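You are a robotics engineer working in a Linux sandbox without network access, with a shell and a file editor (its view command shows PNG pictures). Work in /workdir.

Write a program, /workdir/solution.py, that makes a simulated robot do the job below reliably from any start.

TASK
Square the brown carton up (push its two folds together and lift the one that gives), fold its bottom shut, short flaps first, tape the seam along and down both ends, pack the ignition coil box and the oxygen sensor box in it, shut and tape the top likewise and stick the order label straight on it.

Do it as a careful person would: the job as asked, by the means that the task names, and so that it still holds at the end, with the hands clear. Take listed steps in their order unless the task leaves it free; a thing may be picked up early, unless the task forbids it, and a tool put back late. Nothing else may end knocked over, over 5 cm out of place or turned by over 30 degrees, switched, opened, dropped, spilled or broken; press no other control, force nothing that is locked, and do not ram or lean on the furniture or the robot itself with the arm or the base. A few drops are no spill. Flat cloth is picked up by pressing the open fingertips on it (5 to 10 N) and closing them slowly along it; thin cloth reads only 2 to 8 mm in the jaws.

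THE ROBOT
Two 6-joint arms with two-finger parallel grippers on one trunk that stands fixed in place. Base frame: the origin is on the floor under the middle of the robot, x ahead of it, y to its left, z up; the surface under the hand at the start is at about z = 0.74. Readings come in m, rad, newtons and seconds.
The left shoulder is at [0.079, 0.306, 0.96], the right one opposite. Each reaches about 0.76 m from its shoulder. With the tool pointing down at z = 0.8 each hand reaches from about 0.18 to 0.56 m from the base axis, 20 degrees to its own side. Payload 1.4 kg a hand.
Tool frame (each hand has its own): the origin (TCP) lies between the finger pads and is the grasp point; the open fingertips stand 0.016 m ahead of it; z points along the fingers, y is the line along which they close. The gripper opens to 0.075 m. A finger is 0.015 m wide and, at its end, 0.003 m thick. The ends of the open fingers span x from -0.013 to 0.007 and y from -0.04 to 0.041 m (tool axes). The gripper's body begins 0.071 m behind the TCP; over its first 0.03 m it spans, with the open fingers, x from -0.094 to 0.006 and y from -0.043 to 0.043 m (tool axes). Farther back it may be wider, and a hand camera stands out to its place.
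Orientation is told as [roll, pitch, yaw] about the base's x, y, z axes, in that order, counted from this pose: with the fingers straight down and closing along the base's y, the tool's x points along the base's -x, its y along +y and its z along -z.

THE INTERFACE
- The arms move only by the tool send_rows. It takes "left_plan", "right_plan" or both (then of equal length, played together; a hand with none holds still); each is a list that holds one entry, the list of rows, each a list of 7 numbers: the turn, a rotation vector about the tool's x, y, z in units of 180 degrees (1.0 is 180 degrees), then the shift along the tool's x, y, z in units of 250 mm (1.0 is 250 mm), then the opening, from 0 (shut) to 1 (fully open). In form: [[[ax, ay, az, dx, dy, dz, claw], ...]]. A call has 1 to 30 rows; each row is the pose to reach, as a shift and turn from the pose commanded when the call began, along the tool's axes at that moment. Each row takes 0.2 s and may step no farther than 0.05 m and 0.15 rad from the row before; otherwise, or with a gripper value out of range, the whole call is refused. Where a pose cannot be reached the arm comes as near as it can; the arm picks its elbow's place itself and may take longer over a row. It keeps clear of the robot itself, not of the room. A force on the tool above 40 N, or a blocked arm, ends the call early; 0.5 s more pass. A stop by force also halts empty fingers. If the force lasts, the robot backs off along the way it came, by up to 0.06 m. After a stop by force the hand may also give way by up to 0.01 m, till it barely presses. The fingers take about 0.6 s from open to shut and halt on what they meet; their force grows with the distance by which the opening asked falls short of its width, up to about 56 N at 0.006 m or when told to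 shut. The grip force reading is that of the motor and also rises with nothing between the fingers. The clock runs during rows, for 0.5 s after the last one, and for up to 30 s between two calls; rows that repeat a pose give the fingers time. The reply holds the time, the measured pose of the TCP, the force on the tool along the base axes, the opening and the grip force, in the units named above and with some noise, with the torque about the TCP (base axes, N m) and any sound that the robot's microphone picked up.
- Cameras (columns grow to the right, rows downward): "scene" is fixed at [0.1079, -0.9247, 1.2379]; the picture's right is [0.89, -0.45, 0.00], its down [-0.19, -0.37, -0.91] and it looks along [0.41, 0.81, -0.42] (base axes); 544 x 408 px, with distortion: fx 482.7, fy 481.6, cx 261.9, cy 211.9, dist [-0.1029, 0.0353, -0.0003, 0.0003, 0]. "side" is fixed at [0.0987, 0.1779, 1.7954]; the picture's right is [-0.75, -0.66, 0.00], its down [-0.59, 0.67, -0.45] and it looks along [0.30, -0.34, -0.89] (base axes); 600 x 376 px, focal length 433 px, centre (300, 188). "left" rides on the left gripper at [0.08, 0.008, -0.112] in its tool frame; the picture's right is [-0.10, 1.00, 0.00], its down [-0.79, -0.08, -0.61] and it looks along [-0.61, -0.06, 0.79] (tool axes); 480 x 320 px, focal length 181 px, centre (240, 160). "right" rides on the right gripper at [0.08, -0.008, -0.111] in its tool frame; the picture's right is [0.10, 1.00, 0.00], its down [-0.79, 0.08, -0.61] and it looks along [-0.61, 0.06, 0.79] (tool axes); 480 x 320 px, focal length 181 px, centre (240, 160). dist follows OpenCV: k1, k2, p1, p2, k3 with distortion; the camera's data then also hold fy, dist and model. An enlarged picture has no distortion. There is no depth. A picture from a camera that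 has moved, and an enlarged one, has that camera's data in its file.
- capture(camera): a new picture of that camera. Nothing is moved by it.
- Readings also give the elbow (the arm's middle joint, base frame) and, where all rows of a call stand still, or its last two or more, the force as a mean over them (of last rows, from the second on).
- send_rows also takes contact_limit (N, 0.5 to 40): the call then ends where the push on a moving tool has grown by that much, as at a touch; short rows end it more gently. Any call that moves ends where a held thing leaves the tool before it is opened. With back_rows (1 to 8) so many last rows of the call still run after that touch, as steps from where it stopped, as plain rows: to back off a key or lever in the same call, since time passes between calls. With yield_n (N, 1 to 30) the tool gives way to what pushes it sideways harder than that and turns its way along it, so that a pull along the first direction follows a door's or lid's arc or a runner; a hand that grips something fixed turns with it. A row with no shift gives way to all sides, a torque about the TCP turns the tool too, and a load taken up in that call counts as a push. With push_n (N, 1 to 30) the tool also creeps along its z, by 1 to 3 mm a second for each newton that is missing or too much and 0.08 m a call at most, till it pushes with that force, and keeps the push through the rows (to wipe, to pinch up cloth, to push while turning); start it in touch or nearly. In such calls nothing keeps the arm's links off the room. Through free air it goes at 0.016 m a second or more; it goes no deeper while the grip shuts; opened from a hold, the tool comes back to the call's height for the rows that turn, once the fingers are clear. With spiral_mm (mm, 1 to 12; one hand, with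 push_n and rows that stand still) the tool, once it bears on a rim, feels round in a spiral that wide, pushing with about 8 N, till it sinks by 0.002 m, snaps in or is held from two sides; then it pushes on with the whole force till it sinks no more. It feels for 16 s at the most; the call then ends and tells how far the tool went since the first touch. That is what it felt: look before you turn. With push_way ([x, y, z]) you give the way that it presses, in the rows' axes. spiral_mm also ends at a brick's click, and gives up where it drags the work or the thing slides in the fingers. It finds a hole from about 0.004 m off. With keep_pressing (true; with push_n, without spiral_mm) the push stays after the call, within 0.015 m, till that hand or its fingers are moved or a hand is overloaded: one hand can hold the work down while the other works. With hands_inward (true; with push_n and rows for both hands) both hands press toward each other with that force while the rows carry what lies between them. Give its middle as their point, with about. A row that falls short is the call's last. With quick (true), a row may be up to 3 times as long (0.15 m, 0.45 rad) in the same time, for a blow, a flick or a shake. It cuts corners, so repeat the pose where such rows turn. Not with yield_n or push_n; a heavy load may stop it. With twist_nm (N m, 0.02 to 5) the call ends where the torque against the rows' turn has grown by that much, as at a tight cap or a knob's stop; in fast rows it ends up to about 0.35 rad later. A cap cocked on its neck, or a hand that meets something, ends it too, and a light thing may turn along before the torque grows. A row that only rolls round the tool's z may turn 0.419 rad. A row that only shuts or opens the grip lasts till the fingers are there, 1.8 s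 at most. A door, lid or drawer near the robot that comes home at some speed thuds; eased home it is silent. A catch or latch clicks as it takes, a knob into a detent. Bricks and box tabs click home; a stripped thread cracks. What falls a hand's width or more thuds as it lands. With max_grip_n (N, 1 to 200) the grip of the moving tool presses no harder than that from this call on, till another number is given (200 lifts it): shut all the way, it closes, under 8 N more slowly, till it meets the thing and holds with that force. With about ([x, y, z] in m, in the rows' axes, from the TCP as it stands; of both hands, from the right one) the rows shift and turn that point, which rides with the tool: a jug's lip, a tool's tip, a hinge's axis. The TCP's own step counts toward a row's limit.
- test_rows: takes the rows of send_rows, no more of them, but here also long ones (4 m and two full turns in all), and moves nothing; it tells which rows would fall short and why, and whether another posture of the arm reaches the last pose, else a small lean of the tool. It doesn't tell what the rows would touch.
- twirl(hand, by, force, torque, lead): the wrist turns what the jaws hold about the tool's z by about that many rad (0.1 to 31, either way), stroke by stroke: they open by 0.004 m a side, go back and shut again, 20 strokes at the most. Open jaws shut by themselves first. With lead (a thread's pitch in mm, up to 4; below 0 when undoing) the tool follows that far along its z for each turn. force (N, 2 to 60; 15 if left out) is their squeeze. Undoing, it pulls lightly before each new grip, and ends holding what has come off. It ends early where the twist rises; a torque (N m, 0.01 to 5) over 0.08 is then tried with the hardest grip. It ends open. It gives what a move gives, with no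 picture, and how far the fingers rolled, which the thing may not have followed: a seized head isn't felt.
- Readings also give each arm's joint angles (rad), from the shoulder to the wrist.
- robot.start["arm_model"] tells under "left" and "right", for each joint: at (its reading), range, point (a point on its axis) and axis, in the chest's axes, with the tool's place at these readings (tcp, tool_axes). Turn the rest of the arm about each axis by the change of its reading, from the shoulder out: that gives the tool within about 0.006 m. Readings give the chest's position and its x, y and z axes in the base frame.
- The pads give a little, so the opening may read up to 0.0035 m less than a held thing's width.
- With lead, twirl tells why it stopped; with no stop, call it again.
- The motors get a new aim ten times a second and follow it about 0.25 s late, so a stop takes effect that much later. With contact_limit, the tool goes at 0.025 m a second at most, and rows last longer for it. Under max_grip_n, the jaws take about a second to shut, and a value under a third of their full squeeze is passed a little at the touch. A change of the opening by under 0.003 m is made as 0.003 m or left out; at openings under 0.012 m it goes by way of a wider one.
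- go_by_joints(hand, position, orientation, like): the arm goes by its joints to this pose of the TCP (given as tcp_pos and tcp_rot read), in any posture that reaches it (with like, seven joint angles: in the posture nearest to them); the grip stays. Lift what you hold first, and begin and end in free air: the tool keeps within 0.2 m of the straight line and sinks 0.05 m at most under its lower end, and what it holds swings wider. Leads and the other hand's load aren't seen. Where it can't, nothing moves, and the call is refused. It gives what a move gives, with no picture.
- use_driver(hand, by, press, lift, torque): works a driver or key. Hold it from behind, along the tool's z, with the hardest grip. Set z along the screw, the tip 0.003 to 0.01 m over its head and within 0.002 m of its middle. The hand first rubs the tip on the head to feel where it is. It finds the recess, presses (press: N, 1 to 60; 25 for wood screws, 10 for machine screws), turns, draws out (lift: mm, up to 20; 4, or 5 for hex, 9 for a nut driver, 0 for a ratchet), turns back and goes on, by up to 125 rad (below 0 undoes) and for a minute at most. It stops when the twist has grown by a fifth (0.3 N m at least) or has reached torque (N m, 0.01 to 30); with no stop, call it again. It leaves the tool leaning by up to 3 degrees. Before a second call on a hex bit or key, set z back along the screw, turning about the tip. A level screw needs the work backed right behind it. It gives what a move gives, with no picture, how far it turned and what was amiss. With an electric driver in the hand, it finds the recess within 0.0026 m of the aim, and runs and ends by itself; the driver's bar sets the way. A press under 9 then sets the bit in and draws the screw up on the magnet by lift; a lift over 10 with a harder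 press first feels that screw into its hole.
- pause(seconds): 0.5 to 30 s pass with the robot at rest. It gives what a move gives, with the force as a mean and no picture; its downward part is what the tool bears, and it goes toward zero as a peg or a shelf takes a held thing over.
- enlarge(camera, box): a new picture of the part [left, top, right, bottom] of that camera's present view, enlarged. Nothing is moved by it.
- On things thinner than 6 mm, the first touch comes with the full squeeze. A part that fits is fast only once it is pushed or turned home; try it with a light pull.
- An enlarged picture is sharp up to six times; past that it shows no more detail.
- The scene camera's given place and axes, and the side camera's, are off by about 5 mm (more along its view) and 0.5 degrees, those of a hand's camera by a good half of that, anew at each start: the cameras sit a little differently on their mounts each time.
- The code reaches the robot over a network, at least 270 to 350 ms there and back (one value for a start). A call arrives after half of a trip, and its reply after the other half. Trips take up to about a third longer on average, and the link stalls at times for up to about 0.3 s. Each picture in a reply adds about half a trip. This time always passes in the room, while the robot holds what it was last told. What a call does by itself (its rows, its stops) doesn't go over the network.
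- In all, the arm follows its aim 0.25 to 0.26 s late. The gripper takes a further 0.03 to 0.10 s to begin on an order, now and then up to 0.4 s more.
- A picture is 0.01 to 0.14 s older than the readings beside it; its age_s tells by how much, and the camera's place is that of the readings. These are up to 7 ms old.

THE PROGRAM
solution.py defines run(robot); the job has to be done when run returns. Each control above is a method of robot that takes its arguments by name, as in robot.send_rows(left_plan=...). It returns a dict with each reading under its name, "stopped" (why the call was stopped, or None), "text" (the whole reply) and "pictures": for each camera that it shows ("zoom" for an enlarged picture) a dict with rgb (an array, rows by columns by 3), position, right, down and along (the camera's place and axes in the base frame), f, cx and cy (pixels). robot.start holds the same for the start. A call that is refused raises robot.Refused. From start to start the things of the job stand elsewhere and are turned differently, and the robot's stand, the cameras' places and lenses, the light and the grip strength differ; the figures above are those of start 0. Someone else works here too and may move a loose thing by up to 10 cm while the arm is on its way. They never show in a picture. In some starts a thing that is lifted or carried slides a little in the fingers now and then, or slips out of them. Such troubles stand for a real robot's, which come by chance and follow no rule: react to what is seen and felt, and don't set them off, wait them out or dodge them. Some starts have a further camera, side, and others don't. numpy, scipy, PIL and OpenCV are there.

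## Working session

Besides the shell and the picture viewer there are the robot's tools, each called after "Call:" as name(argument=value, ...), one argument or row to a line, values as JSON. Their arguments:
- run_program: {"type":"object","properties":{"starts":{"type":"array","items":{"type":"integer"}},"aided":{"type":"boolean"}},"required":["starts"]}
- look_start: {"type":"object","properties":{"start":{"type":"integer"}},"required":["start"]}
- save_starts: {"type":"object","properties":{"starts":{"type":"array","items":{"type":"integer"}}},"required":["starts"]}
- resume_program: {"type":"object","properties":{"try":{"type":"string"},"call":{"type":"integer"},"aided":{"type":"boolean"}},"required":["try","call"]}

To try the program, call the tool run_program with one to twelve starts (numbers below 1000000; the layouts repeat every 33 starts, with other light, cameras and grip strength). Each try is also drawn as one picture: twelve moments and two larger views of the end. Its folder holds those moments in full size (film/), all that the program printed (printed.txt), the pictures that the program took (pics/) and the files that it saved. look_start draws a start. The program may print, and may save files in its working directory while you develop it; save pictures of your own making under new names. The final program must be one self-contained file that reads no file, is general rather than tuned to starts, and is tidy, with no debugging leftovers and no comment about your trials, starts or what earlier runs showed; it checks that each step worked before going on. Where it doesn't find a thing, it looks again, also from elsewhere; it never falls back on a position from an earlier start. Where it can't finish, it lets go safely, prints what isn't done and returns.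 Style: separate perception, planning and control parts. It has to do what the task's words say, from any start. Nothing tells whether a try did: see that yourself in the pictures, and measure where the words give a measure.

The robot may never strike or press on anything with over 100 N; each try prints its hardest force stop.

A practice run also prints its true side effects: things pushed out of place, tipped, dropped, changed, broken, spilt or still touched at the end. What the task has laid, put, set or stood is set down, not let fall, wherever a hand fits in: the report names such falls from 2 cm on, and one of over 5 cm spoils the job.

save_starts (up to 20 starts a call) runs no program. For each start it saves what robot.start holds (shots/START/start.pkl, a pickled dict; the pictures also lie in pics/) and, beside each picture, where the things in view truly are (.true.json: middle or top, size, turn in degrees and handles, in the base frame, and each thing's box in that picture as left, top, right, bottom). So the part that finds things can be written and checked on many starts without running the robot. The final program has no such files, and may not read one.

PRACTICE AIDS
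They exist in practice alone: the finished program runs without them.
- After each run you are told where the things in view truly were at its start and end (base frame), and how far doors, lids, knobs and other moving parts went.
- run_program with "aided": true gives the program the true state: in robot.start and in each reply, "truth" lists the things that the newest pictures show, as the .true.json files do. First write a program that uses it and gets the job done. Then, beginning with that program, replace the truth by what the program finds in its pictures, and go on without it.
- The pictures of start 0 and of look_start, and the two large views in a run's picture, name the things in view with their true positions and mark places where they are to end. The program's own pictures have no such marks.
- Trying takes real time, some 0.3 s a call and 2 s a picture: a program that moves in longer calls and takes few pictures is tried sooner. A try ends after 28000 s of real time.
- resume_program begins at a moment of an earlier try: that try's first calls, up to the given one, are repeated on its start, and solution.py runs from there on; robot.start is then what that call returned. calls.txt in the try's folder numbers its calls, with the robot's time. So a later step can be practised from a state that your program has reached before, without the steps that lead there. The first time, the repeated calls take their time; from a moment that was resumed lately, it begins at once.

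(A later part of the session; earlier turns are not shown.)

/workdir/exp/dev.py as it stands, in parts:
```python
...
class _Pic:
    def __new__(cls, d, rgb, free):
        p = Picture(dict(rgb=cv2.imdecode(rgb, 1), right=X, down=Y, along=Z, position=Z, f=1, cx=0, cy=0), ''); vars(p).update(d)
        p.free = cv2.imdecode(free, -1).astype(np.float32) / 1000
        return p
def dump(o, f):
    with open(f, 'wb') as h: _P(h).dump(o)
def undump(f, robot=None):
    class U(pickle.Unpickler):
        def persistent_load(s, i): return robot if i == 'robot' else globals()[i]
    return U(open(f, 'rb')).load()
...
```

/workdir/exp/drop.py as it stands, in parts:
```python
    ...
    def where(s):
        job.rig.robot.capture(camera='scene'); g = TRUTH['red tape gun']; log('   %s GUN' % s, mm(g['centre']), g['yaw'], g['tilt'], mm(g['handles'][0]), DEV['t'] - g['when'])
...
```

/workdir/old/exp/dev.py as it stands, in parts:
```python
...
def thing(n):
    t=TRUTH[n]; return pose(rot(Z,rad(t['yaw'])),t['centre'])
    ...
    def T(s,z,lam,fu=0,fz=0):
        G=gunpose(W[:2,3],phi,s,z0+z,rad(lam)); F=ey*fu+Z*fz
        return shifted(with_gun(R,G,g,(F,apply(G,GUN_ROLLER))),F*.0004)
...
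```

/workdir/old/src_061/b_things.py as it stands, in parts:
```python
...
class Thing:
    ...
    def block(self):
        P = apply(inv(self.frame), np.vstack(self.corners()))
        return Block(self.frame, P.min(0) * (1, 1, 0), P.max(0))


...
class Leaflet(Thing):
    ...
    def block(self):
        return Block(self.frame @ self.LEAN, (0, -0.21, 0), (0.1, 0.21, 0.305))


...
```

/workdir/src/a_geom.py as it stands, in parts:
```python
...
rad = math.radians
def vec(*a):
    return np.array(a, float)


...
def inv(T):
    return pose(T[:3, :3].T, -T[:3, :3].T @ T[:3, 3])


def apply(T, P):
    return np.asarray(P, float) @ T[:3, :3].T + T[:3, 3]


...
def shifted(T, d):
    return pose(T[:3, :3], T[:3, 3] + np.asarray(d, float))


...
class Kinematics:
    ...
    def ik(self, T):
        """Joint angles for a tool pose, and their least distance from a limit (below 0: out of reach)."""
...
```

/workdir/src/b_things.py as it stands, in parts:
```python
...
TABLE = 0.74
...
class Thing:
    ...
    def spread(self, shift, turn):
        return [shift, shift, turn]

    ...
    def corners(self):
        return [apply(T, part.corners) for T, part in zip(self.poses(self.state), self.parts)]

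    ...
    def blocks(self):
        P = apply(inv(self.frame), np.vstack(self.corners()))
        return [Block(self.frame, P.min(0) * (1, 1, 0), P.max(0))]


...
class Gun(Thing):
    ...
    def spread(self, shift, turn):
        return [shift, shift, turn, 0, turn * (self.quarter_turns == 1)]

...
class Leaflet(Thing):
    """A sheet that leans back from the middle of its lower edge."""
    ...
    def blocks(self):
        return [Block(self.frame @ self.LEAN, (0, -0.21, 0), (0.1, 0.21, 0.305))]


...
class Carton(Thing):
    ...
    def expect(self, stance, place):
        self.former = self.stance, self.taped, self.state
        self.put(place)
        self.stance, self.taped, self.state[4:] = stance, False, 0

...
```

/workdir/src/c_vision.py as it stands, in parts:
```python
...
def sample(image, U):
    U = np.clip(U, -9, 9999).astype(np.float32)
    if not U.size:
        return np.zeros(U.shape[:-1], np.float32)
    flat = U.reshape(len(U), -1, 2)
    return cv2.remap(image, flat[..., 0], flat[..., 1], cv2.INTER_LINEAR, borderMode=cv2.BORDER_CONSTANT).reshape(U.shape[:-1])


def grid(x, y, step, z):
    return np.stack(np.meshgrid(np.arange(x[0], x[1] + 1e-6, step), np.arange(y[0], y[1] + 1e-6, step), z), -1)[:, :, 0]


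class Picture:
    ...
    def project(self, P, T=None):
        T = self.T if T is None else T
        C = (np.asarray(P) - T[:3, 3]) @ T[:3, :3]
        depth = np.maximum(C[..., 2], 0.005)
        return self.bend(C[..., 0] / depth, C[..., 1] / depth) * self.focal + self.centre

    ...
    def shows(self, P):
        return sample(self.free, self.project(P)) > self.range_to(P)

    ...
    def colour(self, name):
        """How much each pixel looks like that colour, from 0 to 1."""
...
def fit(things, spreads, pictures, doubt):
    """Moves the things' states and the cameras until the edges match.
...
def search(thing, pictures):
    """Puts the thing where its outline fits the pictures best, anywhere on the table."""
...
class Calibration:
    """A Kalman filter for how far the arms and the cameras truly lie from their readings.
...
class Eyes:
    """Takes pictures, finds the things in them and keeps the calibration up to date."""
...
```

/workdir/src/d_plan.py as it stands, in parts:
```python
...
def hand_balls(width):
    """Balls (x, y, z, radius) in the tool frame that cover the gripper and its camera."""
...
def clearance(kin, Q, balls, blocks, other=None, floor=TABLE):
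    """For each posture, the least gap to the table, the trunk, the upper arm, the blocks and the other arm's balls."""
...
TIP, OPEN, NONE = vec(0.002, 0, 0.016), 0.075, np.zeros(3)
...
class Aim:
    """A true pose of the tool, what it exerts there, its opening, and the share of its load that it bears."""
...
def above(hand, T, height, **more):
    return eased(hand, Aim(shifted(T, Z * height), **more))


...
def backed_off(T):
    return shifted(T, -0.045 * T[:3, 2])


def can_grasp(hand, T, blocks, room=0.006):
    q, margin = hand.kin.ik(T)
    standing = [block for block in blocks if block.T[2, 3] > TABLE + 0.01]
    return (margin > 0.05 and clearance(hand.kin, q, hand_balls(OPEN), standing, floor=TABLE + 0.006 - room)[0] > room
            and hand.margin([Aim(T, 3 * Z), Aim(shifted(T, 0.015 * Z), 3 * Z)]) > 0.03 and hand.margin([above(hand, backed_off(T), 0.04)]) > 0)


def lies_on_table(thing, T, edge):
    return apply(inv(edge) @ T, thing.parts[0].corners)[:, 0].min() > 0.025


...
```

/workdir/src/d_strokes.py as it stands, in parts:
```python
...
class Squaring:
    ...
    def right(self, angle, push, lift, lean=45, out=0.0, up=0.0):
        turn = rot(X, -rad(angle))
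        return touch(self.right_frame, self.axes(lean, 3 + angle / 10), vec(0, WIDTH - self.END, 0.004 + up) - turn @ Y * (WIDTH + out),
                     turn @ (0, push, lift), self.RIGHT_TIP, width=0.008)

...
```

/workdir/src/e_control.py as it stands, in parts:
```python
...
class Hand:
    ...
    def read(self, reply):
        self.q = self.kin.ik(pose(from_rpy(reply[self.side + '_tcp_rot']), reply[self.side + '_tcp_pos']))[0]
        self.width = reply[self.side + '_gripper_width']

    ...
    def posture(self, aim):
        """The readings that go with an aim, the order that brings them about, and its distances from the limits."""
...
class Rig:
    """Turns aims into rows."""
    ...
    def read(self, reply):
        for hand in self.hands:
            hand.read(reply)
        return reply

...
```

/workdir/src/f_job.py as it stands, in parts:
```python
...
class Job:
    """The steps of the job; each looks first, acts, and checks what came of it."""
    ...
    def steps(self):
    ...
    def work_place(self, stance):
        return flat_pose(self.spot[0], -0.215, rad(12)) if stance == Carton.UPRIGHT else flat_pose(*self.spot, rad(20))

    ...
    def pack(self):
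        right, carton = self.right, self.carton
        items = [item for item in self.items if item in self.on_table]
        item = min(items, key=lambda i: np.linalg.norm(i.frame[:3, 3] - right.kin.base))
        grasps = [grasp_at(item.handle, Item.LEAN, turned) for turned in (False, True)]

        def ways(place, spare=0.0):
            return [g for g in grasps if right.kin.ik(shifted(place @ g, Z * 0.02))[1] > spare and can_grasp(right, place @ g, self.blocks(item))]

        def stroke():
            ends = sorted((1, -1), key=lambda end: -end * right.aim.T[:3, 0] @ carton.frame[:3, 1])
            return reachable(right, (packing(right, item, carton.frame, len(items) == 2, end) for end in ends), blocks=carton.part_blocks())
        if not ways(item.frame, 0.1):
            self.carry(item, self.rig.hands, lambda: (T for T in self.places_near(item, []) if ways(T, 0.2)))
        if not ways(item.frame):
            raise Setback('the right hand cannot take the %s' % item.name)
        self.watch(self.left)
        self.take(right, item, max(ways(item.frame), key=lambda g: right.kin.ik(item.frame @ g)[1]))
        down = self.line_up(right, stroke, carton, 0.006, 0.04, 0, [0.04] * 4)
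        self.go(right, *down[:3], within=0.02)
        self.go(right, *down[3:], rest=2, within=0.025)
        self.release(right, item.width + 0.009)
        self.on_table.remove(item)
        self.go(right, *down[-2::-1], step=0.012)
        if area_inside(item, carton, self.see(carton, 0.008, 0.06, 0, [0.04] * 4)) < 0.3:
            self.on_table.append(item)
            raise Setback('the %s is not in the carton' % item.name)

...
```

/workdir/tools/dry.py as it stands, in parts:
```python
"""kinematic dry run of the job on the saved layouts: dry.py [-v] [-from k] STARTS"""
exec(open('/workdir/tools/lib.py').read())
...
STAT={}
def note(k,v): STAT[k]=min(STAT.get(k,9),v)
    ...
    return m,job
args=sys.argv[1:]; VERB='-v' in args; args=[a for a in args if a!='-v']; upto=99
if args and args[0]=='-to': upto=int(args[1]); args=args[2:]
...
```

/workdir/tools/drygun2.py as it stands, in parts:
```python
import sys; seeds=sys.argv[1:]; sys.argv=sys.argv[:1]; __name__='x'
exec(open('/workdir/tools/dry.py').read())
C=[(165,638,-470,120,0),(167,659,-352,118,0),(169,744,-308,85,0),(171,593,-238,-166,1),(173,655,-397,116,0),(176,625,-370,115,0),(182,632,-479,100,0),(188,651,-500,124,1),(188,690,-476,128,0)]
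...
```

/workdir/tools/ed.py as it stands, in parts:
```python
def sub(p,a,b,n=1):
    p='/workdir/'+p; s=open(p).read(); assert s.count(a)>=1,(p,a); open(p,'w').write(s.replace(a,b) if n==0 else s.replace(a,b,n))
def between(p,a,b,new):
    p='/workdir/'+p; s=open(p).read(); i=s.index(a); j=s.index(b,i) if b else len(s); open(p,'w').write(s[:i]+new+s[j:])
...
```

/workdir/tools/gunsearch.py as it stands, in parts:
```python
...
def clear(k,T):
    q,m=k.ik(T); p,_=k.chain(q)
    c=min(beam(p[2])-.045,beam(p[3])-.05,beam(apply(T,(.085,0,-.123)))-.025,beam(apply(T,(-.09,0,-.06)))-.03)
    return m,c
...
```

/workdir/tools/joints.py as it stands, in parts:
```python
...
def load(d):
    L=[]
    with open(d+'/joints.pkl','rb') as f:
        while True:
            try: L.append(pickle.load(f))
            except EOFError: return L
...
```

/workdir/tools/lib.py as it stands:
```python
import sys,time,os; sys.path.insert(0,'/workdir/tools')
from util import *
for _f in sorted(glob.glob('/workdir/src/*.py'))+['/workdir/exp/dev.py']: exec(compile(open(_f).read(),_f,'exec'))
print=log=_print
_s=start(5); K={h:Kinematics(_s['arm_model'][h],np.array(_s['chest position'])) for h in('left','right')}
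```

```bash
cd /workdir; sed -n '/^def likely_places/,/^def table_edge/p' src/c_vision.py | head -110; sed -n '/^class Eyes/,$p' src/c_vision.py; cat /tmp/lf2.py; cat tools/resurvey.py
```

```text
def likely_places(thing, pictures, count=3):
    """Places over the table where a patch of the first part's colour and size shows."""
    patch = thing.patch()
    P = grid((0.12, 0.95), (-0.85, 0.5), 0.01, patch[:, 2].mean())
    seen = [p.shows(P) for p in pictures]
    share = sum(sample(p.colour(thing.parts[0].colour), p.project(P)) * s for p, s in zip(pictures, seen)) / (sum(seen) + 0.5)
    size = np.linalg.norm(patch[:, :2].std(0)) / 0.025
    blob = cv2.GaussianBlur(share ** 2, (0, 0), size) - cv2.GaussianBlur(share ** 2, (0, 0), 2 * size)
    peaks = np.where(blob >= cv2.dilate(blob, np.ones((11, 11))), blob, -1).ravel()
    return P.reshape(-1, 3)[np.argsort(-peaks)[:count], :2], apply(inv(thing.frame), patch.mean(0))


def search(thing, pictures):
    """Puts the thing where its outline fits the pictures best, anywhere on the table."""
    places, middle = likely_places(thing, pictures)
    margin = 0.03 * np.linalg.norm(np.ptp(np.vstack(thing.corners()), axis=0)) + 0.003
    shifts = grid(both(5 * margin), both(5 * margin), margin, 0).reshape(-1, 1, 3)
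    best = -np.inf, thing.state
    for place in places:
        for yaw in np.radians(thing.yaws):
            state = np.r_[place - (rot(Z, yaw) @ middle)[:2], yaw, thing.state[3:]]
            poses, score = thing.poses(state), np.zeros(len(shifts))
            for picture in (p for p in pictures if p.shows(vec(*place, TABLE + middle[2]) + 2 * shifts).any()):
                edges = Edges(picture, thing.parts, poses, unseen_too=True)
                chosen = np.flatnonzero(edges.outline)[::edges.outline.sum() // 50 + 1]
                for name in set(edges.colour[chosen]):
                    rows = chosen[edges.colour[chosen] == name]
                    P, out = edges.points(poses)[rows] + shifts, edges.out[rows] * margin
                    inside, outside = (sample(picture.colour(name), picture.project(P + s * out)) for s in (-1, 1))
                    score += ((inside - outside * 0.8 - 0.1) * picture.shows(P)).sum(1) / len(chosen)
            if score.max() > best[0]:
                state[:2] += shifts[score.argmax(), 0, :2]
                best = score.max(), state
    thing.state = best[1]


def table_edge(pictures, things):
class Eyes:
    """Takes pictures, finds the things in them and keeps the calibration up to date."""

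    def __init__(self, robot, hands, calibration):
        self.robot, self.hands, self.calibration = robot, {hand.side: hand for hand in hands}, calibration
        self.first = {name: Picture(data, name) for name, data in robot.start['pictures'].items()}
        self.mounts = {side: inv(hand.kin.fk(hand.q)) @ self.first[side].told for side, hand in self.hands.items()}
        self.fixed = [name for name in self.first if name not in self.hands]
        self.greys = {name: [] for name in self.first}

    def place(self, picture, blocks):
        """Sets the camera's pose, and marks what the robot and the blocks hide."""
        hand = self.hands.get(picture.camera)
        picture.arm = hand and (hand.kin, hand.kin.ik(picture.told @ inv(self.mounts[hand.side]))[0], hand.torque)
        self.calibration.aim(picture)
        balls = []
        for other in self.hands.values():
            P, r = arm_balls(other.kin, other.kin.ik(other.pose)[0][None], hand_balls(other.width))
            balls.append(np.c_[P[0], r][:-3] if other is hand else np.c_[P[0], r + 0.01])
        picture.hide(np.vstack(balls), [*TRUNK, *blocks])
        return picture

    def preview(self, camera, blocks):
        """A stand-in for the picture that the camera would take now."""
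        picture, hand = self.first[camera], self.hands.get(camera)
        if hand:
            picture.told = hand.kin.fk(hand.q) @ self.mounts[camera]
        return self.place(picture, blocks)

    def picture(self, camera, blocks=()):
        picture = self.place(Picture(self.robot.capture(camera=camera)['pictures'][camera], camera), blocks)
        self.greys[camera] += picture.table_colour()
        greys = self.greys[camera] or [(np.median(picture.light), 0.05, 0.01)]
        picture.grey = np.median(greys, 0)
        picture.grey[0] += np.clip(greys[-1][0] - picture.grey[0], -0.15, 0.1)
        return picture

    def pictures(self, thing, blocks, most=3):
        """New pictures from the cameras that have the best view of the thing."""
        def worth(camera):
            return Edges(self.preview(camera, blocks), thing.parts, thing.poses(thing.state)).outline.sum()
        worths = {camera: worth(camera) for camera in self.first}
        cameras = [*self.hands, *sorted(self.fixed, key=worths.get, reverse=True)]
        return [self.picture(camera, blocks) for camera in [c for c in cameras if worths[c] >= 0.3 * max(worths.values())][:most]]

    def aim(self, pictures):
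        return np.vstack([self.calibration.aim(picture) for picture in pictures])

    def doubt(self, thing, pictures):
        """How the poses of the cameras, and of the thing if it is held, depend on the errors; and their covariance."""
        H, slip = self.aim(pictures), 0
        if isinstance(thing, Held):
            hand, slip = thing.hand, np.pad(thing.slip, (0, len(H)))
            H = np.vstack([self.calibration.slopes(hand.side, hand.kin, hand.q, hand.torque), H])
        return H, self.calibration.doubt(H) + slip

    def match(self, things, spreads, pictures):
        """Fits the things to the pictures, without those that disagree; gives the share of the outline found, or 0."""
        states, pictures = [thing.state for thing in things], list(pictures)
        owners = np.repeat(things, [len(thing.parts) for thing in things])
        while pictures:
            H, doubt = self.doubt(things[-1], pictures)
            twists, covariance, (found, sought) = fit(things, spreads, pictures, doubt)
            by_picture = (found.sum(0) + 4) / (sought.sum(0) + 6)
            if by_picture.min() > 0.5 and all(thing.agrees(found[owners == thing].sum(1), sought[owners == thing].sum(1)) for thing in things):
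                self.calibration.learn(H, doubt, twists, covariance[-len(H):, -len(H):])
                return found.sum() / sought.sum()
            for thing, state in zip(things, states):
                thing.state = state
            if by_picture.max() < 0.75:
                break
            del pictures[by_picture.argmin()]
        return 0

    def follow(self, thing, spread, pictures):
        """Fits a thing that is about where it is thought to be; flaps in doubt are tried at all angles."""
        state, loose = thing.state, [i for i in range(4, len(spread)) if spread[i] >= Carton.LOOSE and isinstance(thing, Carton)]
        if loose:
            fit([thing], [spread], pictures, self.doubt(thing, pictures)[1])
            for index in loose:
                swing(thing, index, pictures)
        found = self.match([thing], [spread], pictures)
        thing.state = thing.state if found else state
        return found

    def searches(self, thing, pictures):
        """Searches the whole table for the thing, in each shape that it may have."""
        for thing.state in thing.shapes():
            self.aim(pictures)
            search(thing, pictures)
            yield self.follow(thing, thing.spread(0.015, 0.15, *thing.play), pictures)

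    def best_of(self, thing, fits):
        """Goes through the fits till one is good, and keeps what the best one has found and learnt."""
        calibration = self.calibration
        results = [(0, dict(vars(thing)), calibration.x, calibration.P)]
        for found in fits:
            results.append((found, dict(vars(thing)), calibration.x, calibration.P))
            calibration.x, calibration.P = results[0][2:]
            if found > 0.8:
                break
        found, findings, calibration.x, calibration.P = max(results, key=lambda result: result[0])
        vars(thing).update(findings)
        return found

    def find(self, thing, pictures):
        return self.best_of(thing, self.searches(thing, pictures))

    def settle_stance(self, carton, spread, pictures):
        """Decides whether the carton has come into its new stance or is still in the former one."""
        def fits():
            former, carton.former = carton.former, None
            yield self.follow(carton, spread, pictures)
            yield from self.searches(carton, pictures)
            carton.stance, carton.taped, carton.state = former
            yield from self.searches(carton, pictures)
        return self.best_of(carton, fits())

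    def locate(self, thing, spread, pictures):
        if thing.former:
            return self.settle_stance(thing, spread, pictures)
        return self.follow(thing, spread, pictures) or self.find(thing, pictures)
exec(open('/workdir/tools/lib.py').read())
def cands(thing,pictures):
    patch = thing.patch(); out=[]
    P = grid((0.12, 0.95), (-0.85, 0.5), 0.01, patch[:, 2].mean())
    seen = [p.shows(P) for p in pictures]
    share = sum(sample(p.colour(thing.parts[0].colour), p.project(P)) * s for p, s in zip(pictures, seen)) / (sum(seen) + 0.5)
    size = np.linalg.norm(patch[:, :2].std(0)) / 0.025
    for b,k in ((cv2.BORDER_REPLICATE,1),(cv2.BORDER_REPLICATE,1.3),(cv2.BORDER_REPLICATE,1.6),(cv2.BORDER_REPLICATE,2)):
        s=size*k; blob = cv2.GaussianBlur(share ** 2, (0, 0), s,borderType=b) - cv2.GaussianBlur(share ** 2, (0, 0), 2 * s,borderType=b)
        peaks = np.where(blob >= cv2.dilate(blob, np.ones((11, 11))), blob, -1).ravel()
        out.append(np.abs(P.reshape(-1, 3)[np.argsort(-peaks)[:3], :2]-patch.mean(0)[:2]).max(1).min())
    return out
R={}
for d in sorted(glob.glob('/workdir/runs/0[67]*_start*')):
    if not os.path.exists(d+'/m007.pkl'): continue
    try: things,_,pictures,*_=undump(d+'/m007.pkl')
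    except Exception as e: continue
    if len(things)<6: continue
    for t in things:
        try: R.setdefault(t.name,[]).append(cands(t,pictures))
        except Exception: pass
for k,v in R.items():
    t=[t for t in things if t.name==k][0]; print(k,len(v),'reach %.3f'%(5*(0.03*np.linalg.norm(np.ptp(np.vstack(t.corners()),axis=0))+.003)),np.percentile(v,(50,100),axis=0).T.round(3).tolist())
l=Leaflet(); l.state=vec(.73,-.155,.078); print(cands(l,undump('/tmp/lf235.pkl')))
"""resurvey.py RUN START [first pic idx]: replays the survey's pictures of a clean run"""
exec(open('/workdir/tools/lib.py').read())
run_,n=sys.argv[1:3]; F=sorted(glob.glob('/workdir/runs/%s_start%s/pics/*.png'%(run_,n))); F=[f for f in F if '/000_' not in f][int(sys.argv[3]) if len(sys.argv)>3 else 0:]
class R:
    start=pickle.load(open('/workdir/shots/%s/start.pkl'%n,'rb'))
    def capture(s,camera):
        f=F.pop(0); assert camera in f; return {'pictures':{camera:loadpic(f)}}
job=Job(R())
def travel(hand,aim,blocks):
    f=[f for f in F[:4] if hand.side in f][0]; hand.q=hand.ordered=hand.kin.ik(Picture(loadpic(f),'').told@inv(job.eyes.mounts[hand.side]))[0]
job.rig.travel=travel; job.rig.relax=lambda h:0
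_fit=fit; IM=[]
def fit(things,spreads,pictures,doubt):
    s0=things[0].state.copy(); r=_fit(things,spreads,pictures,doubt)
    print(things[0].name,mm(s0[:2]),dg(s0[2:3]),'->',mm(things[0].state[:2]),dg(things[0].state[2:3]),' '.join('%s%d/%d'%(p.camera[:2],f,k) for p,f,k in zip(pictures,*r[2].sum(1))))
    if things[0] is job.leaflet and not IM:
        IM.append(1); cv2.imwrite('/tmp/lf.jpg',np.vstack([np.hstack([cv2.resize(overlay(p,things),(400,270),interpolation=cv2.INTER_AREA) for p in pictures[:4]]),np.hstack([cv2.resize(np.dstack([p.colour('white')*255]*3),(400,270)) for p in pictures[:4]])]))
    return r
try: job.survey()
except Setback as e: print(e)
```

```bash
cd /workdir && export OMP_NUM_THREADS=1 && sed -n '/^class Leaflet/,/^class /p' src/b_things.py; cat > /tmp/lf3.py <<'EOF'
exec(open('/workdir/tools/lib.py').read())
def maps(thing,pictures):
    patch = thing.patch()
    P = grid((0.12, 1.2), (-0.85, 0.5), 0.01, patch[:, 2].mean())
    seen = [p.shows(P) for p in pictures]
    share = sum(sample(p.colour(thing.parts[0].colour), p.project(P)) * s for p, s in zip(pictures, seen)) / (sum(seen) + 0.5)
    im=np.dstack([(share**2*255).astype(np.uint8)]*3).copy(); c=patch.mean(0)
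    i,j=np.unravel_index(np.linalg.norm(P[...,:2]-c[:2],axis=-1).argmin(),P.shape[:2]); cv2.circle(im,(int(j),int(i)),2,(0,0,255),-1)
    return im
l=Leaflet(); l.state=vec(.73,-.155,.078); ims=[maps(l,undump('/tmp/lf235.pkl'))]
for d in sorted(glob.glob('/workdir/runs/07*_start*')):
    if not os.path.exists(d+'/m007.pkl'): continue
    things,_,pictures,*_=undump(d+'/m007.pkl')
    if len(things)==6: ims.append(maps(things[-1],pictures))
    if len(ims)==18: break
cv2.imwrite('/workdir/view/a.jpg',cv2.resize(np.vstack([np.hstack(ims[i:i+6]) for i in (0,6,12)]),None,fx=1.6,fy=1.6))
EOF
python /tmp/lf3.py
```

```text
class Leaflet(Thing):
    """A sheet that leans back from the middle of its lower edge."""
    LEAN = pose(rot(Y, rad(30)), 0)
    yaws = range(-30, 31, 10)

    def __init__(self):
        super().__init__('leaflet', [slab((0, 0.001), both(0.21), (0, 0.305), 'white')])

    def poses(self, state):
        return [flat_pose(*state) @ self.LEAN]

    def blocks(self):
        return [Block(self.frame @ self.LEAN, (0, -0.21, 0), (0.1, 0.21, 0.305))]


LENGTH, WIDTH, HEIGHT, FLAP, BOARD = 0.21, 0.15, 0.101, 0.075, 0.0035
FRONT, RIGHT, BACK, LEFT = range(4)


def panels(opening, first, second):
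    """Poses of the four walls and of the flaps at both ends, about the middle of the tube, whose axis is z.

    The long walls run along y. In a wall's frame y points outward; in a flap's frame z runs from its crease.
    """
    across = vec(math.sin(opening), -math.cos(opening), 0) * WIDTH / 2
    folds = [-across + Y * LENGTH / 2, -across - Y * LENGTH / 2, across - Y * LENGTH / 2, across + Y * LENGTH / 2]
    walls, flaps = [], [[], []]
    for i in range(4):
        along = unit(folds[i] - folds[(i + 1) % 4])
        out = np.cross(Z, along)
        walls.append(pose(np.column_stack([along, out, Z]), (folds[i] + folds[(i + 1) % 4]) / 2 + out * BOARD / 2))
        for end, sign, angles in ((0, 1, first), (1, -1, second)):
            c, s = math.cos(angles[i]), math.sin(angles[i])
            hinge = np.array([[sign, 0, 0], [0, c, -s], [0, sign * s, sign * c]])
            flaps[end].append(walls[i] @ pose(hinge, Z * sign * (HEIGHT / 2 - BOARD * (i % 2))))
    return walls + flaps[0] + flaps[1]


class Carton(Thing):
```

View /workdir/view/a.jpg

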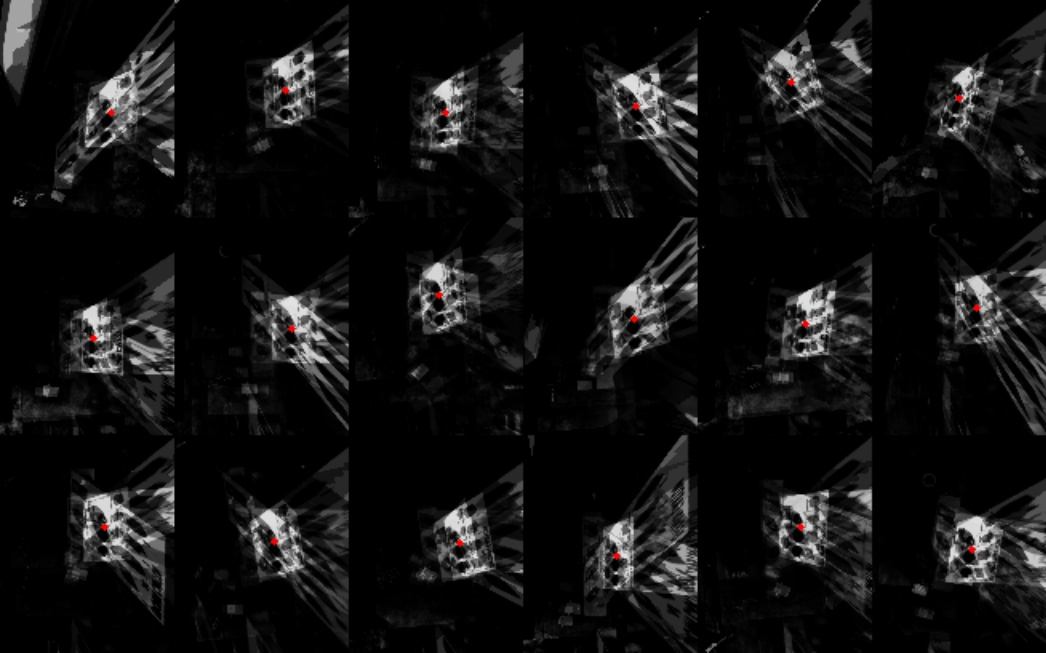

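```bash
cd /workdir && export OMP_NUM_THREADS=1 && cat > /tmp/lf4.py <<'EOF'
exec(open('/workdir/tools/lib.py').read())
def cands(thing,pictures):
    patch = thing.patch(); out=[]
    for far,k in ((.95,1),(1.2,1),(1.2,1.25)):
        P = grid((0.12, far), (-0.85, 0.5), 0.01, patch[:, 2].mean())
        seen = [p.shows(P) for p in pictures]
        share = sum(sample(p.colour(thing.parts[0].colour), p.project(P)) * s for p, s in zip(pictures, seen)) / (sum(seen) + 0.5)
        s = k*np.linalg.norm(patch[:, :2].std(0)) / 0.025
        blob = cv2.GaussianBlur(share ** 2, (0, 0), s) - cv2.GaussianBlur(share ** 2, (0, 0), 2 * s)
        if far>1: blob=np.where(P[...,0]<.95,blob,-1)
        peaks = np.where(blob >= cv2.dilate(blob, np.ones((11, 11))), blob, -1).ravel()
        out.append(np.abs(P.reshape(-1, 3)[np.argsort(-peaks)[:3], :2]-patch.mean(0)[:2]).max(1).min())
    return out
R={}
for d in sorted(glob.glob('/workdir/runs/0[67]*_start*')):
    if not os.path.exists(d+'/m007.pkl'): continue
    try: things,_,pictures,*_=undump(d+'/m007.pkl')
    except Exception as e: continue
    if len(things)<6: continue
    for t in things:
        try: R.setdefault(t.name,[]).append(cands(t,pictures))
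        except Exception: pass
for k,v in R.items():
    t=[t for t in things if t.name==k][0]; print(k,len(v),'reach %.3f'%(5*(0.03*np.linalg.norm(np.ptp(np.vstack(t.corners()),axis=0))+.003)),np.percentile(v,(50,90,100),axis=0).T.round(3).tolist())
l=Leaflet(); l.state=vec(.73,-.155,.078); print(cands(l,undump('/tmp/lf235.pkl')))
EOF
time python /tmp/lf4.py
```

```text
carton 79 reach 0.104 [[0.061, 0.065, 0.069], [0.061, 0.065, 0.069], [0.007, 0.016, 0.029]]
ignition coil box 79 reach 0.045 [[0.041, 0.05, 0.053], [0.041, 0.05, 0.053], [0.028, 0.042, 0.059]]
oxygen sensor box 79 reach 0.037 [[0.026, 0.037, 0.04], [0.026, 0.037, 0.04], [0.016, 0.028, 0.038]]
order label 79 reach 0.049 [[0.004, 0.007, 0.01], [0.004, 0.007, 0.01], [0.004, 0.006, 0.009]]
tape gun 37 reach 0.066 [[0.027, 0.037, 0.045], [0.027, 0.037, 0.045], [0.026, 0.035, 0.044]]
leaflet 79 reach 0.094 [[0.105, 0.117, 0.146], [0.102, 0.111, 0.116], [0.075, 0.084, 0.095]]
[np.float64(0.14355013877897937), np.float64(0.1109752118226161), np.float64(0.1009752118226161)]
real	0m16.443s
user	0m16.245s
sys	0m0.148s
```

```bash
cd /workdir && export OMP_NUM_THREADS=1 && cat tools/ed.py | head -20 && cat > /tmp/lf5.py <<'EOF'
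exec(open('/workdir/tools/lib.py').read())
import random
def make(far,k):
    def lp(thing, pictures, count=3):
        patch = thing.patch()
        P = grid((0.12, far), (-0.85, 0.5), 0.01, patch[:, 2].mean())
        seen = [p.shows(P) for p in pictures]
        share = sum(sample(p.colour(thing.parts[0].colour), p.project(P)) * s for p, s in zip(pictures, seen)) / (sum(seen) + 0.5)
        size = k*np.linalg.norm(patch[:, :2].std(0)) / 0.025
        blob = cv2.GaussianBlur(share ** 2, (0, 0), size) - cv2.GaussianBlur(share ** 2, (0, 0), 2 * size)
        if far>1: blob[P[...,0]>.95]=-1
        peaks = np.where(blob >= cv2.dilate(blob, np.ones((11, 11))), blob, -1).ravel()
        return P.reshape(-1, 3)[np.argsort(-peaks)[:count], :2], apply(inv(thing.frame), patch.mean(0))
    return lp
part=int(sys.argv[1]); R={}
F=sorted(glob.glob('/workdir/runs/07[012]_start*/m*.pkl')); random.seed(1)
S=[f for f in F if f.endswith('m007.pkl')]; O=random.sample([f for f in F if int(f[-7:-4])>9],330)
t0=time.time()
for f in (S+O)[part::2]:
    if time.time()-t0>520: break
    try: things,_,pictures,*_=undump(f)
    except Exception: continue
    for t in things:
        if isinstance(t,(Held,Label)): continue
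        s0=t.state.copy(); row=[]
        for v in ((.95,1),(1.2,1),(1.2,1.25)):
            likely_places=make(*v); t.state=s0.copy(); search(t,pictures); row.append(np.linalg.norm(t.state[:2]-s0[:2]))
        R.setdefault(t.name+str(getattr(t,'stance',''))+('S' if f in S else ''),[]).append(row)
pickle.dump(R,open('/tmp/lf5_%d.pkl'%part,'wb'))
EOF
python /tmp/lf5.py 0 & python /tmp/lf5.py 1; wait; python - <<'EOF'
import pickle,numpy as np
A,B=[pickle.load(open('/tmp/lf5_%d.pkl'%i,'rb')) for i in (0,1)]
for k in sorted(set(A)|set(B)):
    v=np.array(A.get(k,[])+B.get(k,[])); print(k,len(v),'median',np.median(v,0).round(3),'>2cm',(v>.02).sum(0),'>4cm',(v>.04).sum(0))
EOF
```

```text
def sub(p,a,b,n=1):
    p='/workdir/'+p; s=open(p).read(); assert s.count(a)>=1,(p,a); open(p,'w').write(s.replace(a,b) if n==0 else s.replace(a,b,n))
def between(p,a,b,new):
    p='/workdir/'+p; s=open(p).read(); i=s.index(a); j=s.index(b,i) if b else len(s); open(p,'w').write(s[:i]+new+s[j:])
G,T,V,P,S,C,J=['src/%s.py'%n for n in 'a_geom b_things c_vision d_plan d_strokes e_control f_job'.split()]
carton0 9 median [0.012 0.012 0.007] >2cm [2 2 1] >4cm [1 1 1]
carton0S 30 median [0.007 0.007 0.007] >2cm [0 0 0] >4cm [0 0 0]
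carton1 16 median [0.006 0.006 0.008] >2cm [2 2 0] >4cm [0 0 0]
carton3 19 median [0.007 0.007 0.007] >2cm [3 3 1] >4cm [0 0 0]
ignition coil box 14 median [0.007 0.007 0.006] >2cm [3 3 2] >4cm [3 3 2]
ignition coil boxS 31 median [0.005 0.005 0.005] >2cm [0 0 1] >4cm [0 0 1]
leaflet 13 median [0.016 0.015 0.011] >2cm [5 2 1] >4cm [2 0 0]
leafletS 31 median [0.015 0.013 0.012] >2cm [8 6 3] >4cm [0 1 1]
order label 10 median [0.003 0.003 0.003] >2cm [0 0 0] >4cm [0 0 0]
order labelS 30 median [0.004 0.004 0.004] >2cm [0 0 0] >4cm [0 0 0]
oxygen sensor box 12 median [0.005 0.005 0.004] >2cm [0 0 0] >4cm [0 0 0]
oxygen sensor boxS 30 median [0.004 0.004 0.004] >2cm [0 0 0] >4cm [0 0 0]
tape gun 33 median [0.006 0.006 0.006] >2cm [6 6 6] >4cm [5 5 5]
tape gunS 30 median [0.007 0.007 0.006] >2cm [0 0 0] >4cm [0 0 0]
```

```bash
cd /workdir && export OMP_NUM_THREADS=1 && python - <<'EOF'
exec(open('tools/ed.py').read())
between(V,'def likely_places','def search','''def likely_places(thing, pictures):
    """Places over the table where a patch of the first part's colour and size shows."""
    patch, places = thing.patch(), []
    P = grid((0.12, 1.2), (-0.85, 0.5), 0.01, patch[:, 2].mean())
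    seen = [p.shows(P) for p in pictures]
    share = sum(sample(p.colour(thing.parts[0].colour), p.project(P)) * s for p, s in zip(pictures, seen)) / (sum(seen) + 0.5)
    for size, count in zip(np.linalg.norm(patch[:, :2].std(0)) * vec(40, 56), (3, 2)):
        blob = cv2.GaussianBlur(share ** 2, (0, 0), size) - cv2.GaussianBlur(share ** 2, (0, 0), 2 * size)
        blob[P[..., 0] > 0.95] = -1
        peaks = np.where(blob >= cv2.dilate(blob, np.ones((11, 11))), blob, -1).ravel()
        places += list(P.reshape(-1, 3)[np.argsort(-peaks)[:count], :2])
    return places, apply(inv(thing.frame), patch.mean(0))


''')
s=open('/tmp/lf5.py').read()
s=s.replace("part=int","NEW=likely_places\npart=int").replace("for v in ((.95,1),(1.2,1),(1.2,1.25)):","for v in (make(.95,1),NEW):").replace("likely_places=make(*v)","likely_places=v").replace("330)","420)")
s=s.replace("        R.setdefault","        if row[1]>.025 and row[1]>row[0]+.01: print('worse',f,t.name,np.round(row,3))\n        R.setdefault")
open('/tmp/lf6.py','w').write(s)
EOF
head -12 tools/lib.py | cut -c1-200; python /tmp/lf6.py 0 & python /tmp/lf6.py 1; wait; python - <<'EOF'
import pickle,numpy as np
A,B=[pickle.load(open('/tmp/lf5_%d.pkl'%i,'rb')) for i in (0,1)]
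for k in sorted(set(A)|set(B)):
    v=np.array(A.get(k,[])+B.get(k,[])); print(k,len(v),'median',np.median(v,0).round(3),'>2cm',(v>.02).sum(0),'>4cm',(v>.04).sum(0))
EOF
```

```text
import sys,time,os; sys.path.insert(0,'/workdir/tools')
from util import *
for _f in sorted(glob.glob('/workdir/src/*.py'))+['/workdir/exp/dev.py']: exec(compile(open(_f).read(),_f,'exec'))
print=log=_print
_s=start(5); K={h:Kinematics(_s['arm_model'][h],np.array(_s['chest position'])) for h in('left','right')}
worse /workdir/runs/071_start145/m092.pkl ignition coil box [0.252 0.387]
worse /workdir/runs/070_start100/m007.pkl leaflet [0.009 0.087]
carton0 13 median [0.008 0.008] >2cm [1 1] >4cm [1 1]
carton0S 30 median [0.007 0.006] >2cm [0 0] >4cm [0 0]
carton1 20 median [0.006 0.007] >2cm [2 0] >4cm [0 0]
carton2 2 median [0.008 0.015] >2cm [0 0] >4cm [0 0]
carton3 32 median [0.006 0.006] >2cm [6 1] >4cm [0 0]
ignition coil box 17 median [0.007 0.007] >2cm [5 4] >4cm [5 4]
ignition coil boxS 31 median [0.005 0.005] >2cm [0 0] >4cm [0 0]
leaflet 14 median [0.017 0.016] >2cm [6 0] >4cm [2 0]
leafletS 31 median [0.015 0.014] >2cm [8 3] >4cm [0 1]
order label 12 median [0.004 0.004] >2cm [0 0] >4cm [0 0]
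order labelS 30 median [0.004 0.004] >2cm [0 0] >4cm [0 0]
oxygen sensor box 16 median [0.005 0.004] >2cm [0 0] >4cm [0 0]
oxygen sensor boxS 30 median [0.004 0.004] >2cm [0 0] >4cm [0 0]
tape gun 40 median [0.007 0.008] >2cm [7 6] >4cm [6 6]
tape gunS 30 median [0.007 0.006] >2cm [0 0] >4cm [0 0]
```

```bash
cd /workdir && export OMP_NUM_THREADS=1 && python tools/resurvey.py 074 235 | tail -12
```

```text
carton [400 -54] [-15.0] -> [385 -46] [-11.4] sc60/77 ri47/47 le108/108 si74/74 sc60/77 ri46/46 le43/43 si44/44
ignition coil box [362 198] [15.0] -> [359 201] [16.0] sc51/51 ri0/0 le20/20 si0/0 sc51/51 ri11/16 le0/0 si27/27
oxygen sensor box [557 150] [15.0] -> [557 152] [10.3] sc31/31 ri7/10 le18/19 si12/12 sc31/31 ri8/12 le20/20 si25/25
order label [591 261] [30.0] -> [600 266] [25.7] sc38/38 ri8/8 le23/23 si27/27 sc38/38 ri12/12 le13/13 si27/27
tape gun [535 -383] [15.0] -> [528 -379] [14.0] sc42/45 ri59/61 le29/29 si61/61 sc42/45 ri67/70 le36/37 si47/47
leaflet [719 -147] [0.0] -> [725 -162] [3.7] sc102/118 ri56/56 le42/48 si74/82 sc101/118 ri47/47 le62/64 si73/82
carton [385 -46] [-11.4] -> [384 -47] [-11.5] sc322/343 ri175/180 le238/248 si246/254 sc321/343 ri191/202 le171/176 si244/252[ WARN:0@13.689] global loadsave.cpp:1063 imwrite_ Unsupported depth image for selected encoder is fallbacked to CV_8U.
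```

```bash
cd /workdir && export OMP_NUM_THREADS=1 && cat > /tmp/lf7.py <<'EOF'
exec(open('/workdir/tools/lib.py').read())
things,_,pictures,*_=undump('/workdir/runs/070_start100/m007.pkl'); t=things[-1]; s0=t.state.copy()
print(s0,t.patch().mean(0),likely_places(t,pictures)[0]); search(t,pictures); print(t.state)
D=[]
for f in sorted(glob.glob('/workdir/runs/0[67]*_start*/m007.pkl')):
    try: things,_,pictures,*_=undump(f)
    except Exception: continue
    if len(things)<6: continue
    t=things[-1]; c=np.array(likely_places(t,pictures)[0])-t.patch().mean(0)[:2]; D.append(c[np.abs(c).max(1).argmin()])
print(np.percentile(D,(0,10,50,90,100),axis=0).T)
EOF
python /tmp/lf7.py
```

```text
[ 0.782 -0.324 -0.175] [ 0.857 -0.337  0.872] [array([ 0.84, -0.4 ]), array([ 0.3 , -0.85]), array([0.6 , 0.12]), array([ 0.84, -0.37]), array([ 0.29, -0.85])]
[ 0.725 -0.258 -0.175]
[[-0.008  0.007  0.021  0.04   0.062]
 [-0.085 -0.072 -0.061 -0.049 -0.032]]
```

```bash
cd /workdir && export OMP_NUM_THREADS=1 && cat > /tmp/lf8.py <<'EOF'
s=open('/tmp/lf5.py').read(); exec(s[:s.index('part=int')])
NEW=likely_places; n=0
for f in sorted(glob.glob('/workdir/runs/0[67]*_start*/m007.pkl'))[int(sys.argv[1])::2]:
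    try: things,_,pictures,cal,_=undump(f)
    except Exception: continue
    if len(things)<6: continue
    t=things[-1]; s0=t.state.copy(); e=Eyes.__new__(Eyes); row=[]
    for v in (make(.95,1),NEW):
        likely_places=v; t.state=s0.copy(); search(t,pictures); d0=np.linalg.norm(t.state[:2]-s0[:2]); ok=None
        if d0>.02:
            keep=[dict(vars(p)) for p in pictures]
            r=fit([t],[t.spread(.015,.15)],pictures,np.diag(np.tile([.002]*3+[.004]*3,len(pictures)))**2); ok=round(r[2][0].sum()/r[2][1].sum(),2)
            for p,k in zip(pictures,keep): vars(p).update(k)
        row.append((round(d0,3),ok,round(np.linalg.norm(t.state[:2]-s0[:2]),3)))
    n+=1
    if max(r[2] for r in row)>.02: print(f[14:-9],[[float(x or 0) for x in r] for r in row])
print(n)
EOF
python /tmp/lf8.py 0 & python /tmp/lf8.py 1; wait
```

```text
38
41
```

```bash
cd /workdir && export OMP_NUM_THREADS=1 && sed -n '/^class Calibration/,/def slopes/p' src/c_vision.py && python - <<'EOF'
exec(open('tools/ed.py').read())
between(P,'def can_grasp','def lies_on_table','''def can_grasp(hand, T, blocks, room=0.006):
    """Whether the open hand fits at T; the robot guards its body by the ordered posture, so that has to be clear too."""
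    q, margin = hand.kin.ik(T)
    balls, standing = hand_balls(OPEN), [block for block in blocks if block.T[2, 3] > TABLE + 0.01]
    return (margin > 0.05 and clearance(hand.kin, q, balls, standing, floor=TABLE + 0.006 - room)[0] > room
            and clearance(hand.kin, hand.posture(Aim(T))[1], balls, [], floor=0)[0] > room - 0.003
            and hand.margin([Aim(T, 3 * Z), Aim(shifted(T, 0.015 * Z), 3 * Z)]) > 0.03 and hand.margin([above(hand, backed_off(T), 0.04)]) > 0)


''')
sub(J,'''        def ways(place, spare=0.0):
            return [g for g in grasps if right.kin.ik(shifted(place @ g, Z * 0.02))[1] > spare and can_grasp(right, place @ g, self.blocks(item))]
''','''        def ways(place, spare=0.0, room=0.006):
            return [g for g in grasps if right.kin.ik(shifted(place @ g, Z * 0.02))[1] > spare and can_grasp(right, place @ g, self.blocks(item), room)]
''')
sub(J,'if ways(T, 0.2)))','if ways(T, 0.2, 0.015)))')
s=open('tools/dry.py').read()
s=s[:s.index("args=sys.argv[1:]")]+'''
VERB=False; Rig.play=_play
rng=np.random.default_rng(int(sys.argv[1])); _put2=Job.put
def put2(self,hand,place):
    t=hand.load; _put2(self,hand,place); t.state=t.state+np.r_[rng.normal(size=3)*(.004,.004,.04),np.zeros(len(t.state)-3)]
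Job.put=put2
_send=Rig.send
def send(self,orders,**o):
    for h,rows in orders.items(): note('body',min(clearance(h.kin,r[:6],hand_balls(r[6]),[],floor=0)[0] for r in rows[::-3]))
    _send(self,orders,**o)
Rig.send=send
_ci=Calibration.__init__
def ci(s): _ci(s); s.x=s.x+rng.multivariate_normal(0*s.x,s.P)*.8
Calibration.__init__=ci
for n in map(int,sys.argv[2:]):
    t0=time.time(); m,job=make(n); out=[]
    for i,(name,f,*a) in enumerate(job.steps()):
        if f.__name__ not in ('park_gun','make_room','pack','return_gun'): continue
        if name=='pack the first box':
            c=job.carton; c.expect(c.UPRIGHT,job.work_place(c.UPRIGHT)); c.former=None; c.state[3]=rad(90)
        STAT.clear(); t1=time.time()
        for k in range(3):
            try: f(*a); break
            except Setback as e: out.append('%d %s SETBACK %s'%(i,f.__name__,e))
        if STAT.get('body',1)<.002 or time.time()-t1>15: out.append('%d %s body %.3f (%.0fs)'%(i,f.__name__,STAT.get('body',1),time.time()-t1))
    print(n,getattr(m,'hops',''),'cpu %.0f |'%(time.time()-t0),' | '.join(out),flush=True)
'''
open('tools/drycal.py','w').write(s.replace('"""kinematic dry run of the job on the saved layouts: dry.py [-v] [-from k] STARTS"""','"""carrying steps with random arm errors: drycal.py SEED LAYOUTS"""'))
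EOF
timeout 550 python tools/drycal.py 1 30 30 30 30 30 30 30 30 30 30 30 30 $(seq 0 9) > /tmp/d1.txt 2>&1 & timeout 550 python tools/drycal.py 2 $(seq 10 32) > /tmp/d2.txt 2>&1; wait; cat /tmp/d1.txt /tmp/d2.txt | cut -c1-260
```

```text
class Calibration:
    """A Kalman filter for how far the arms and the cameras truly lie from their readings.

    An arm has joint offsets, two compliances and a shift of its base; each camera has a shift and a turn on its mount.
    """
    OFFSET, FLEX, BASE = slice(0, 6), slice(6, 8), slice(8, 11)
    ARM_DOUBT = [rad(1.8)] * 6 + [0.0003, 0.0015] + [0.005] * 3 + [0.002] * 3 + [rad(0.3)] * 3
    CAMERA_DOUBT = [0.006] * 3 + [rad(0.5)] * 3
    NOISE = [0.0007] * 3 + [rad(0.12)] * 3
    GIVE = vec(0.0012, 0.007)

    def __init__(self):
        self.where = {'left': np.arange(17), 'right': 17 + np.arange(17), 'scene': 34 + np.arange(6), 'side': 40 + np.arange(6)}
        self.x, self.P = np.zeros(46), np.diag(np.square(self.ARM_DOUBT * 2 + self.CAMERA_DOUBT * 2))

    def of(self, name):
        return self.x[self.where[name]]

    def joint_errors(self, side, torque):
        x = self.of(side)
        return x[self.OFFSET] + np.repeat(self.GIVE + x[self.FLEX], 3) * torque

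    def base_error(self, side):
        return self.of(side)[self.BASE]

    def slopes(self, side, kin, q, torque, point=None):
30  DRAG-igni cpu 13 | 
30  DRAG-igni cpu 13 | 
30  STRO-igni cpu 13 | 
30  DRAG-igni cpu 11 | 
30  DRAG-igni cpu 13 | 
30  DRAG-igni cpu 13 | 
30  DRAG-igni cpu 13 | 
30  DRAG-igni cpu 15 | 
30  DRAG-igni cpu 14 | 
30  DRAG-igni cpu 15 | 
30  DRAG-igni cpu 15 | 
30  DRAG-igni cpu 15 | 
0  cpu 10 | 
1  DRAG-oxyg cpu 18 | 
2  STRO-tape cpu 13 | 
3  cpu 13 | 
4  cpu 13 | 
5  cpu 14 | 
6  cpu 11 | 
7  cpu 11 | 
8  cpu 14 | 
9  cpu 14 | 
10  cpu 13 | 
11  cpu 12 | 
12  cpu 12 | 
13  cpu 12 | 
14  cpu 11 | 
15  cpu 12 | 
16  cpu 13 | 
17  cpu 12 | 
18  cpu 13 | 
19  cpu 12 | 
20  cpu 13 | 
21  cpu 13 | 
22  cpu 11 | 
23  cpu 11 | 
24  HOOK-oxyg DRAG-oxyg cpu 15 | 
25  cpu 14 | 
26  STRO-oxyg cpu 17 | 
27  cpu 15 | 
28  cpu 12 | 14 pack SETBACK the right hand cannot take the oxygen sensor box
29  cpu 15 | 
30  DRAG-igni cpu 13 | 
31  cpu 13 | 
32  cpu 12 | 
```

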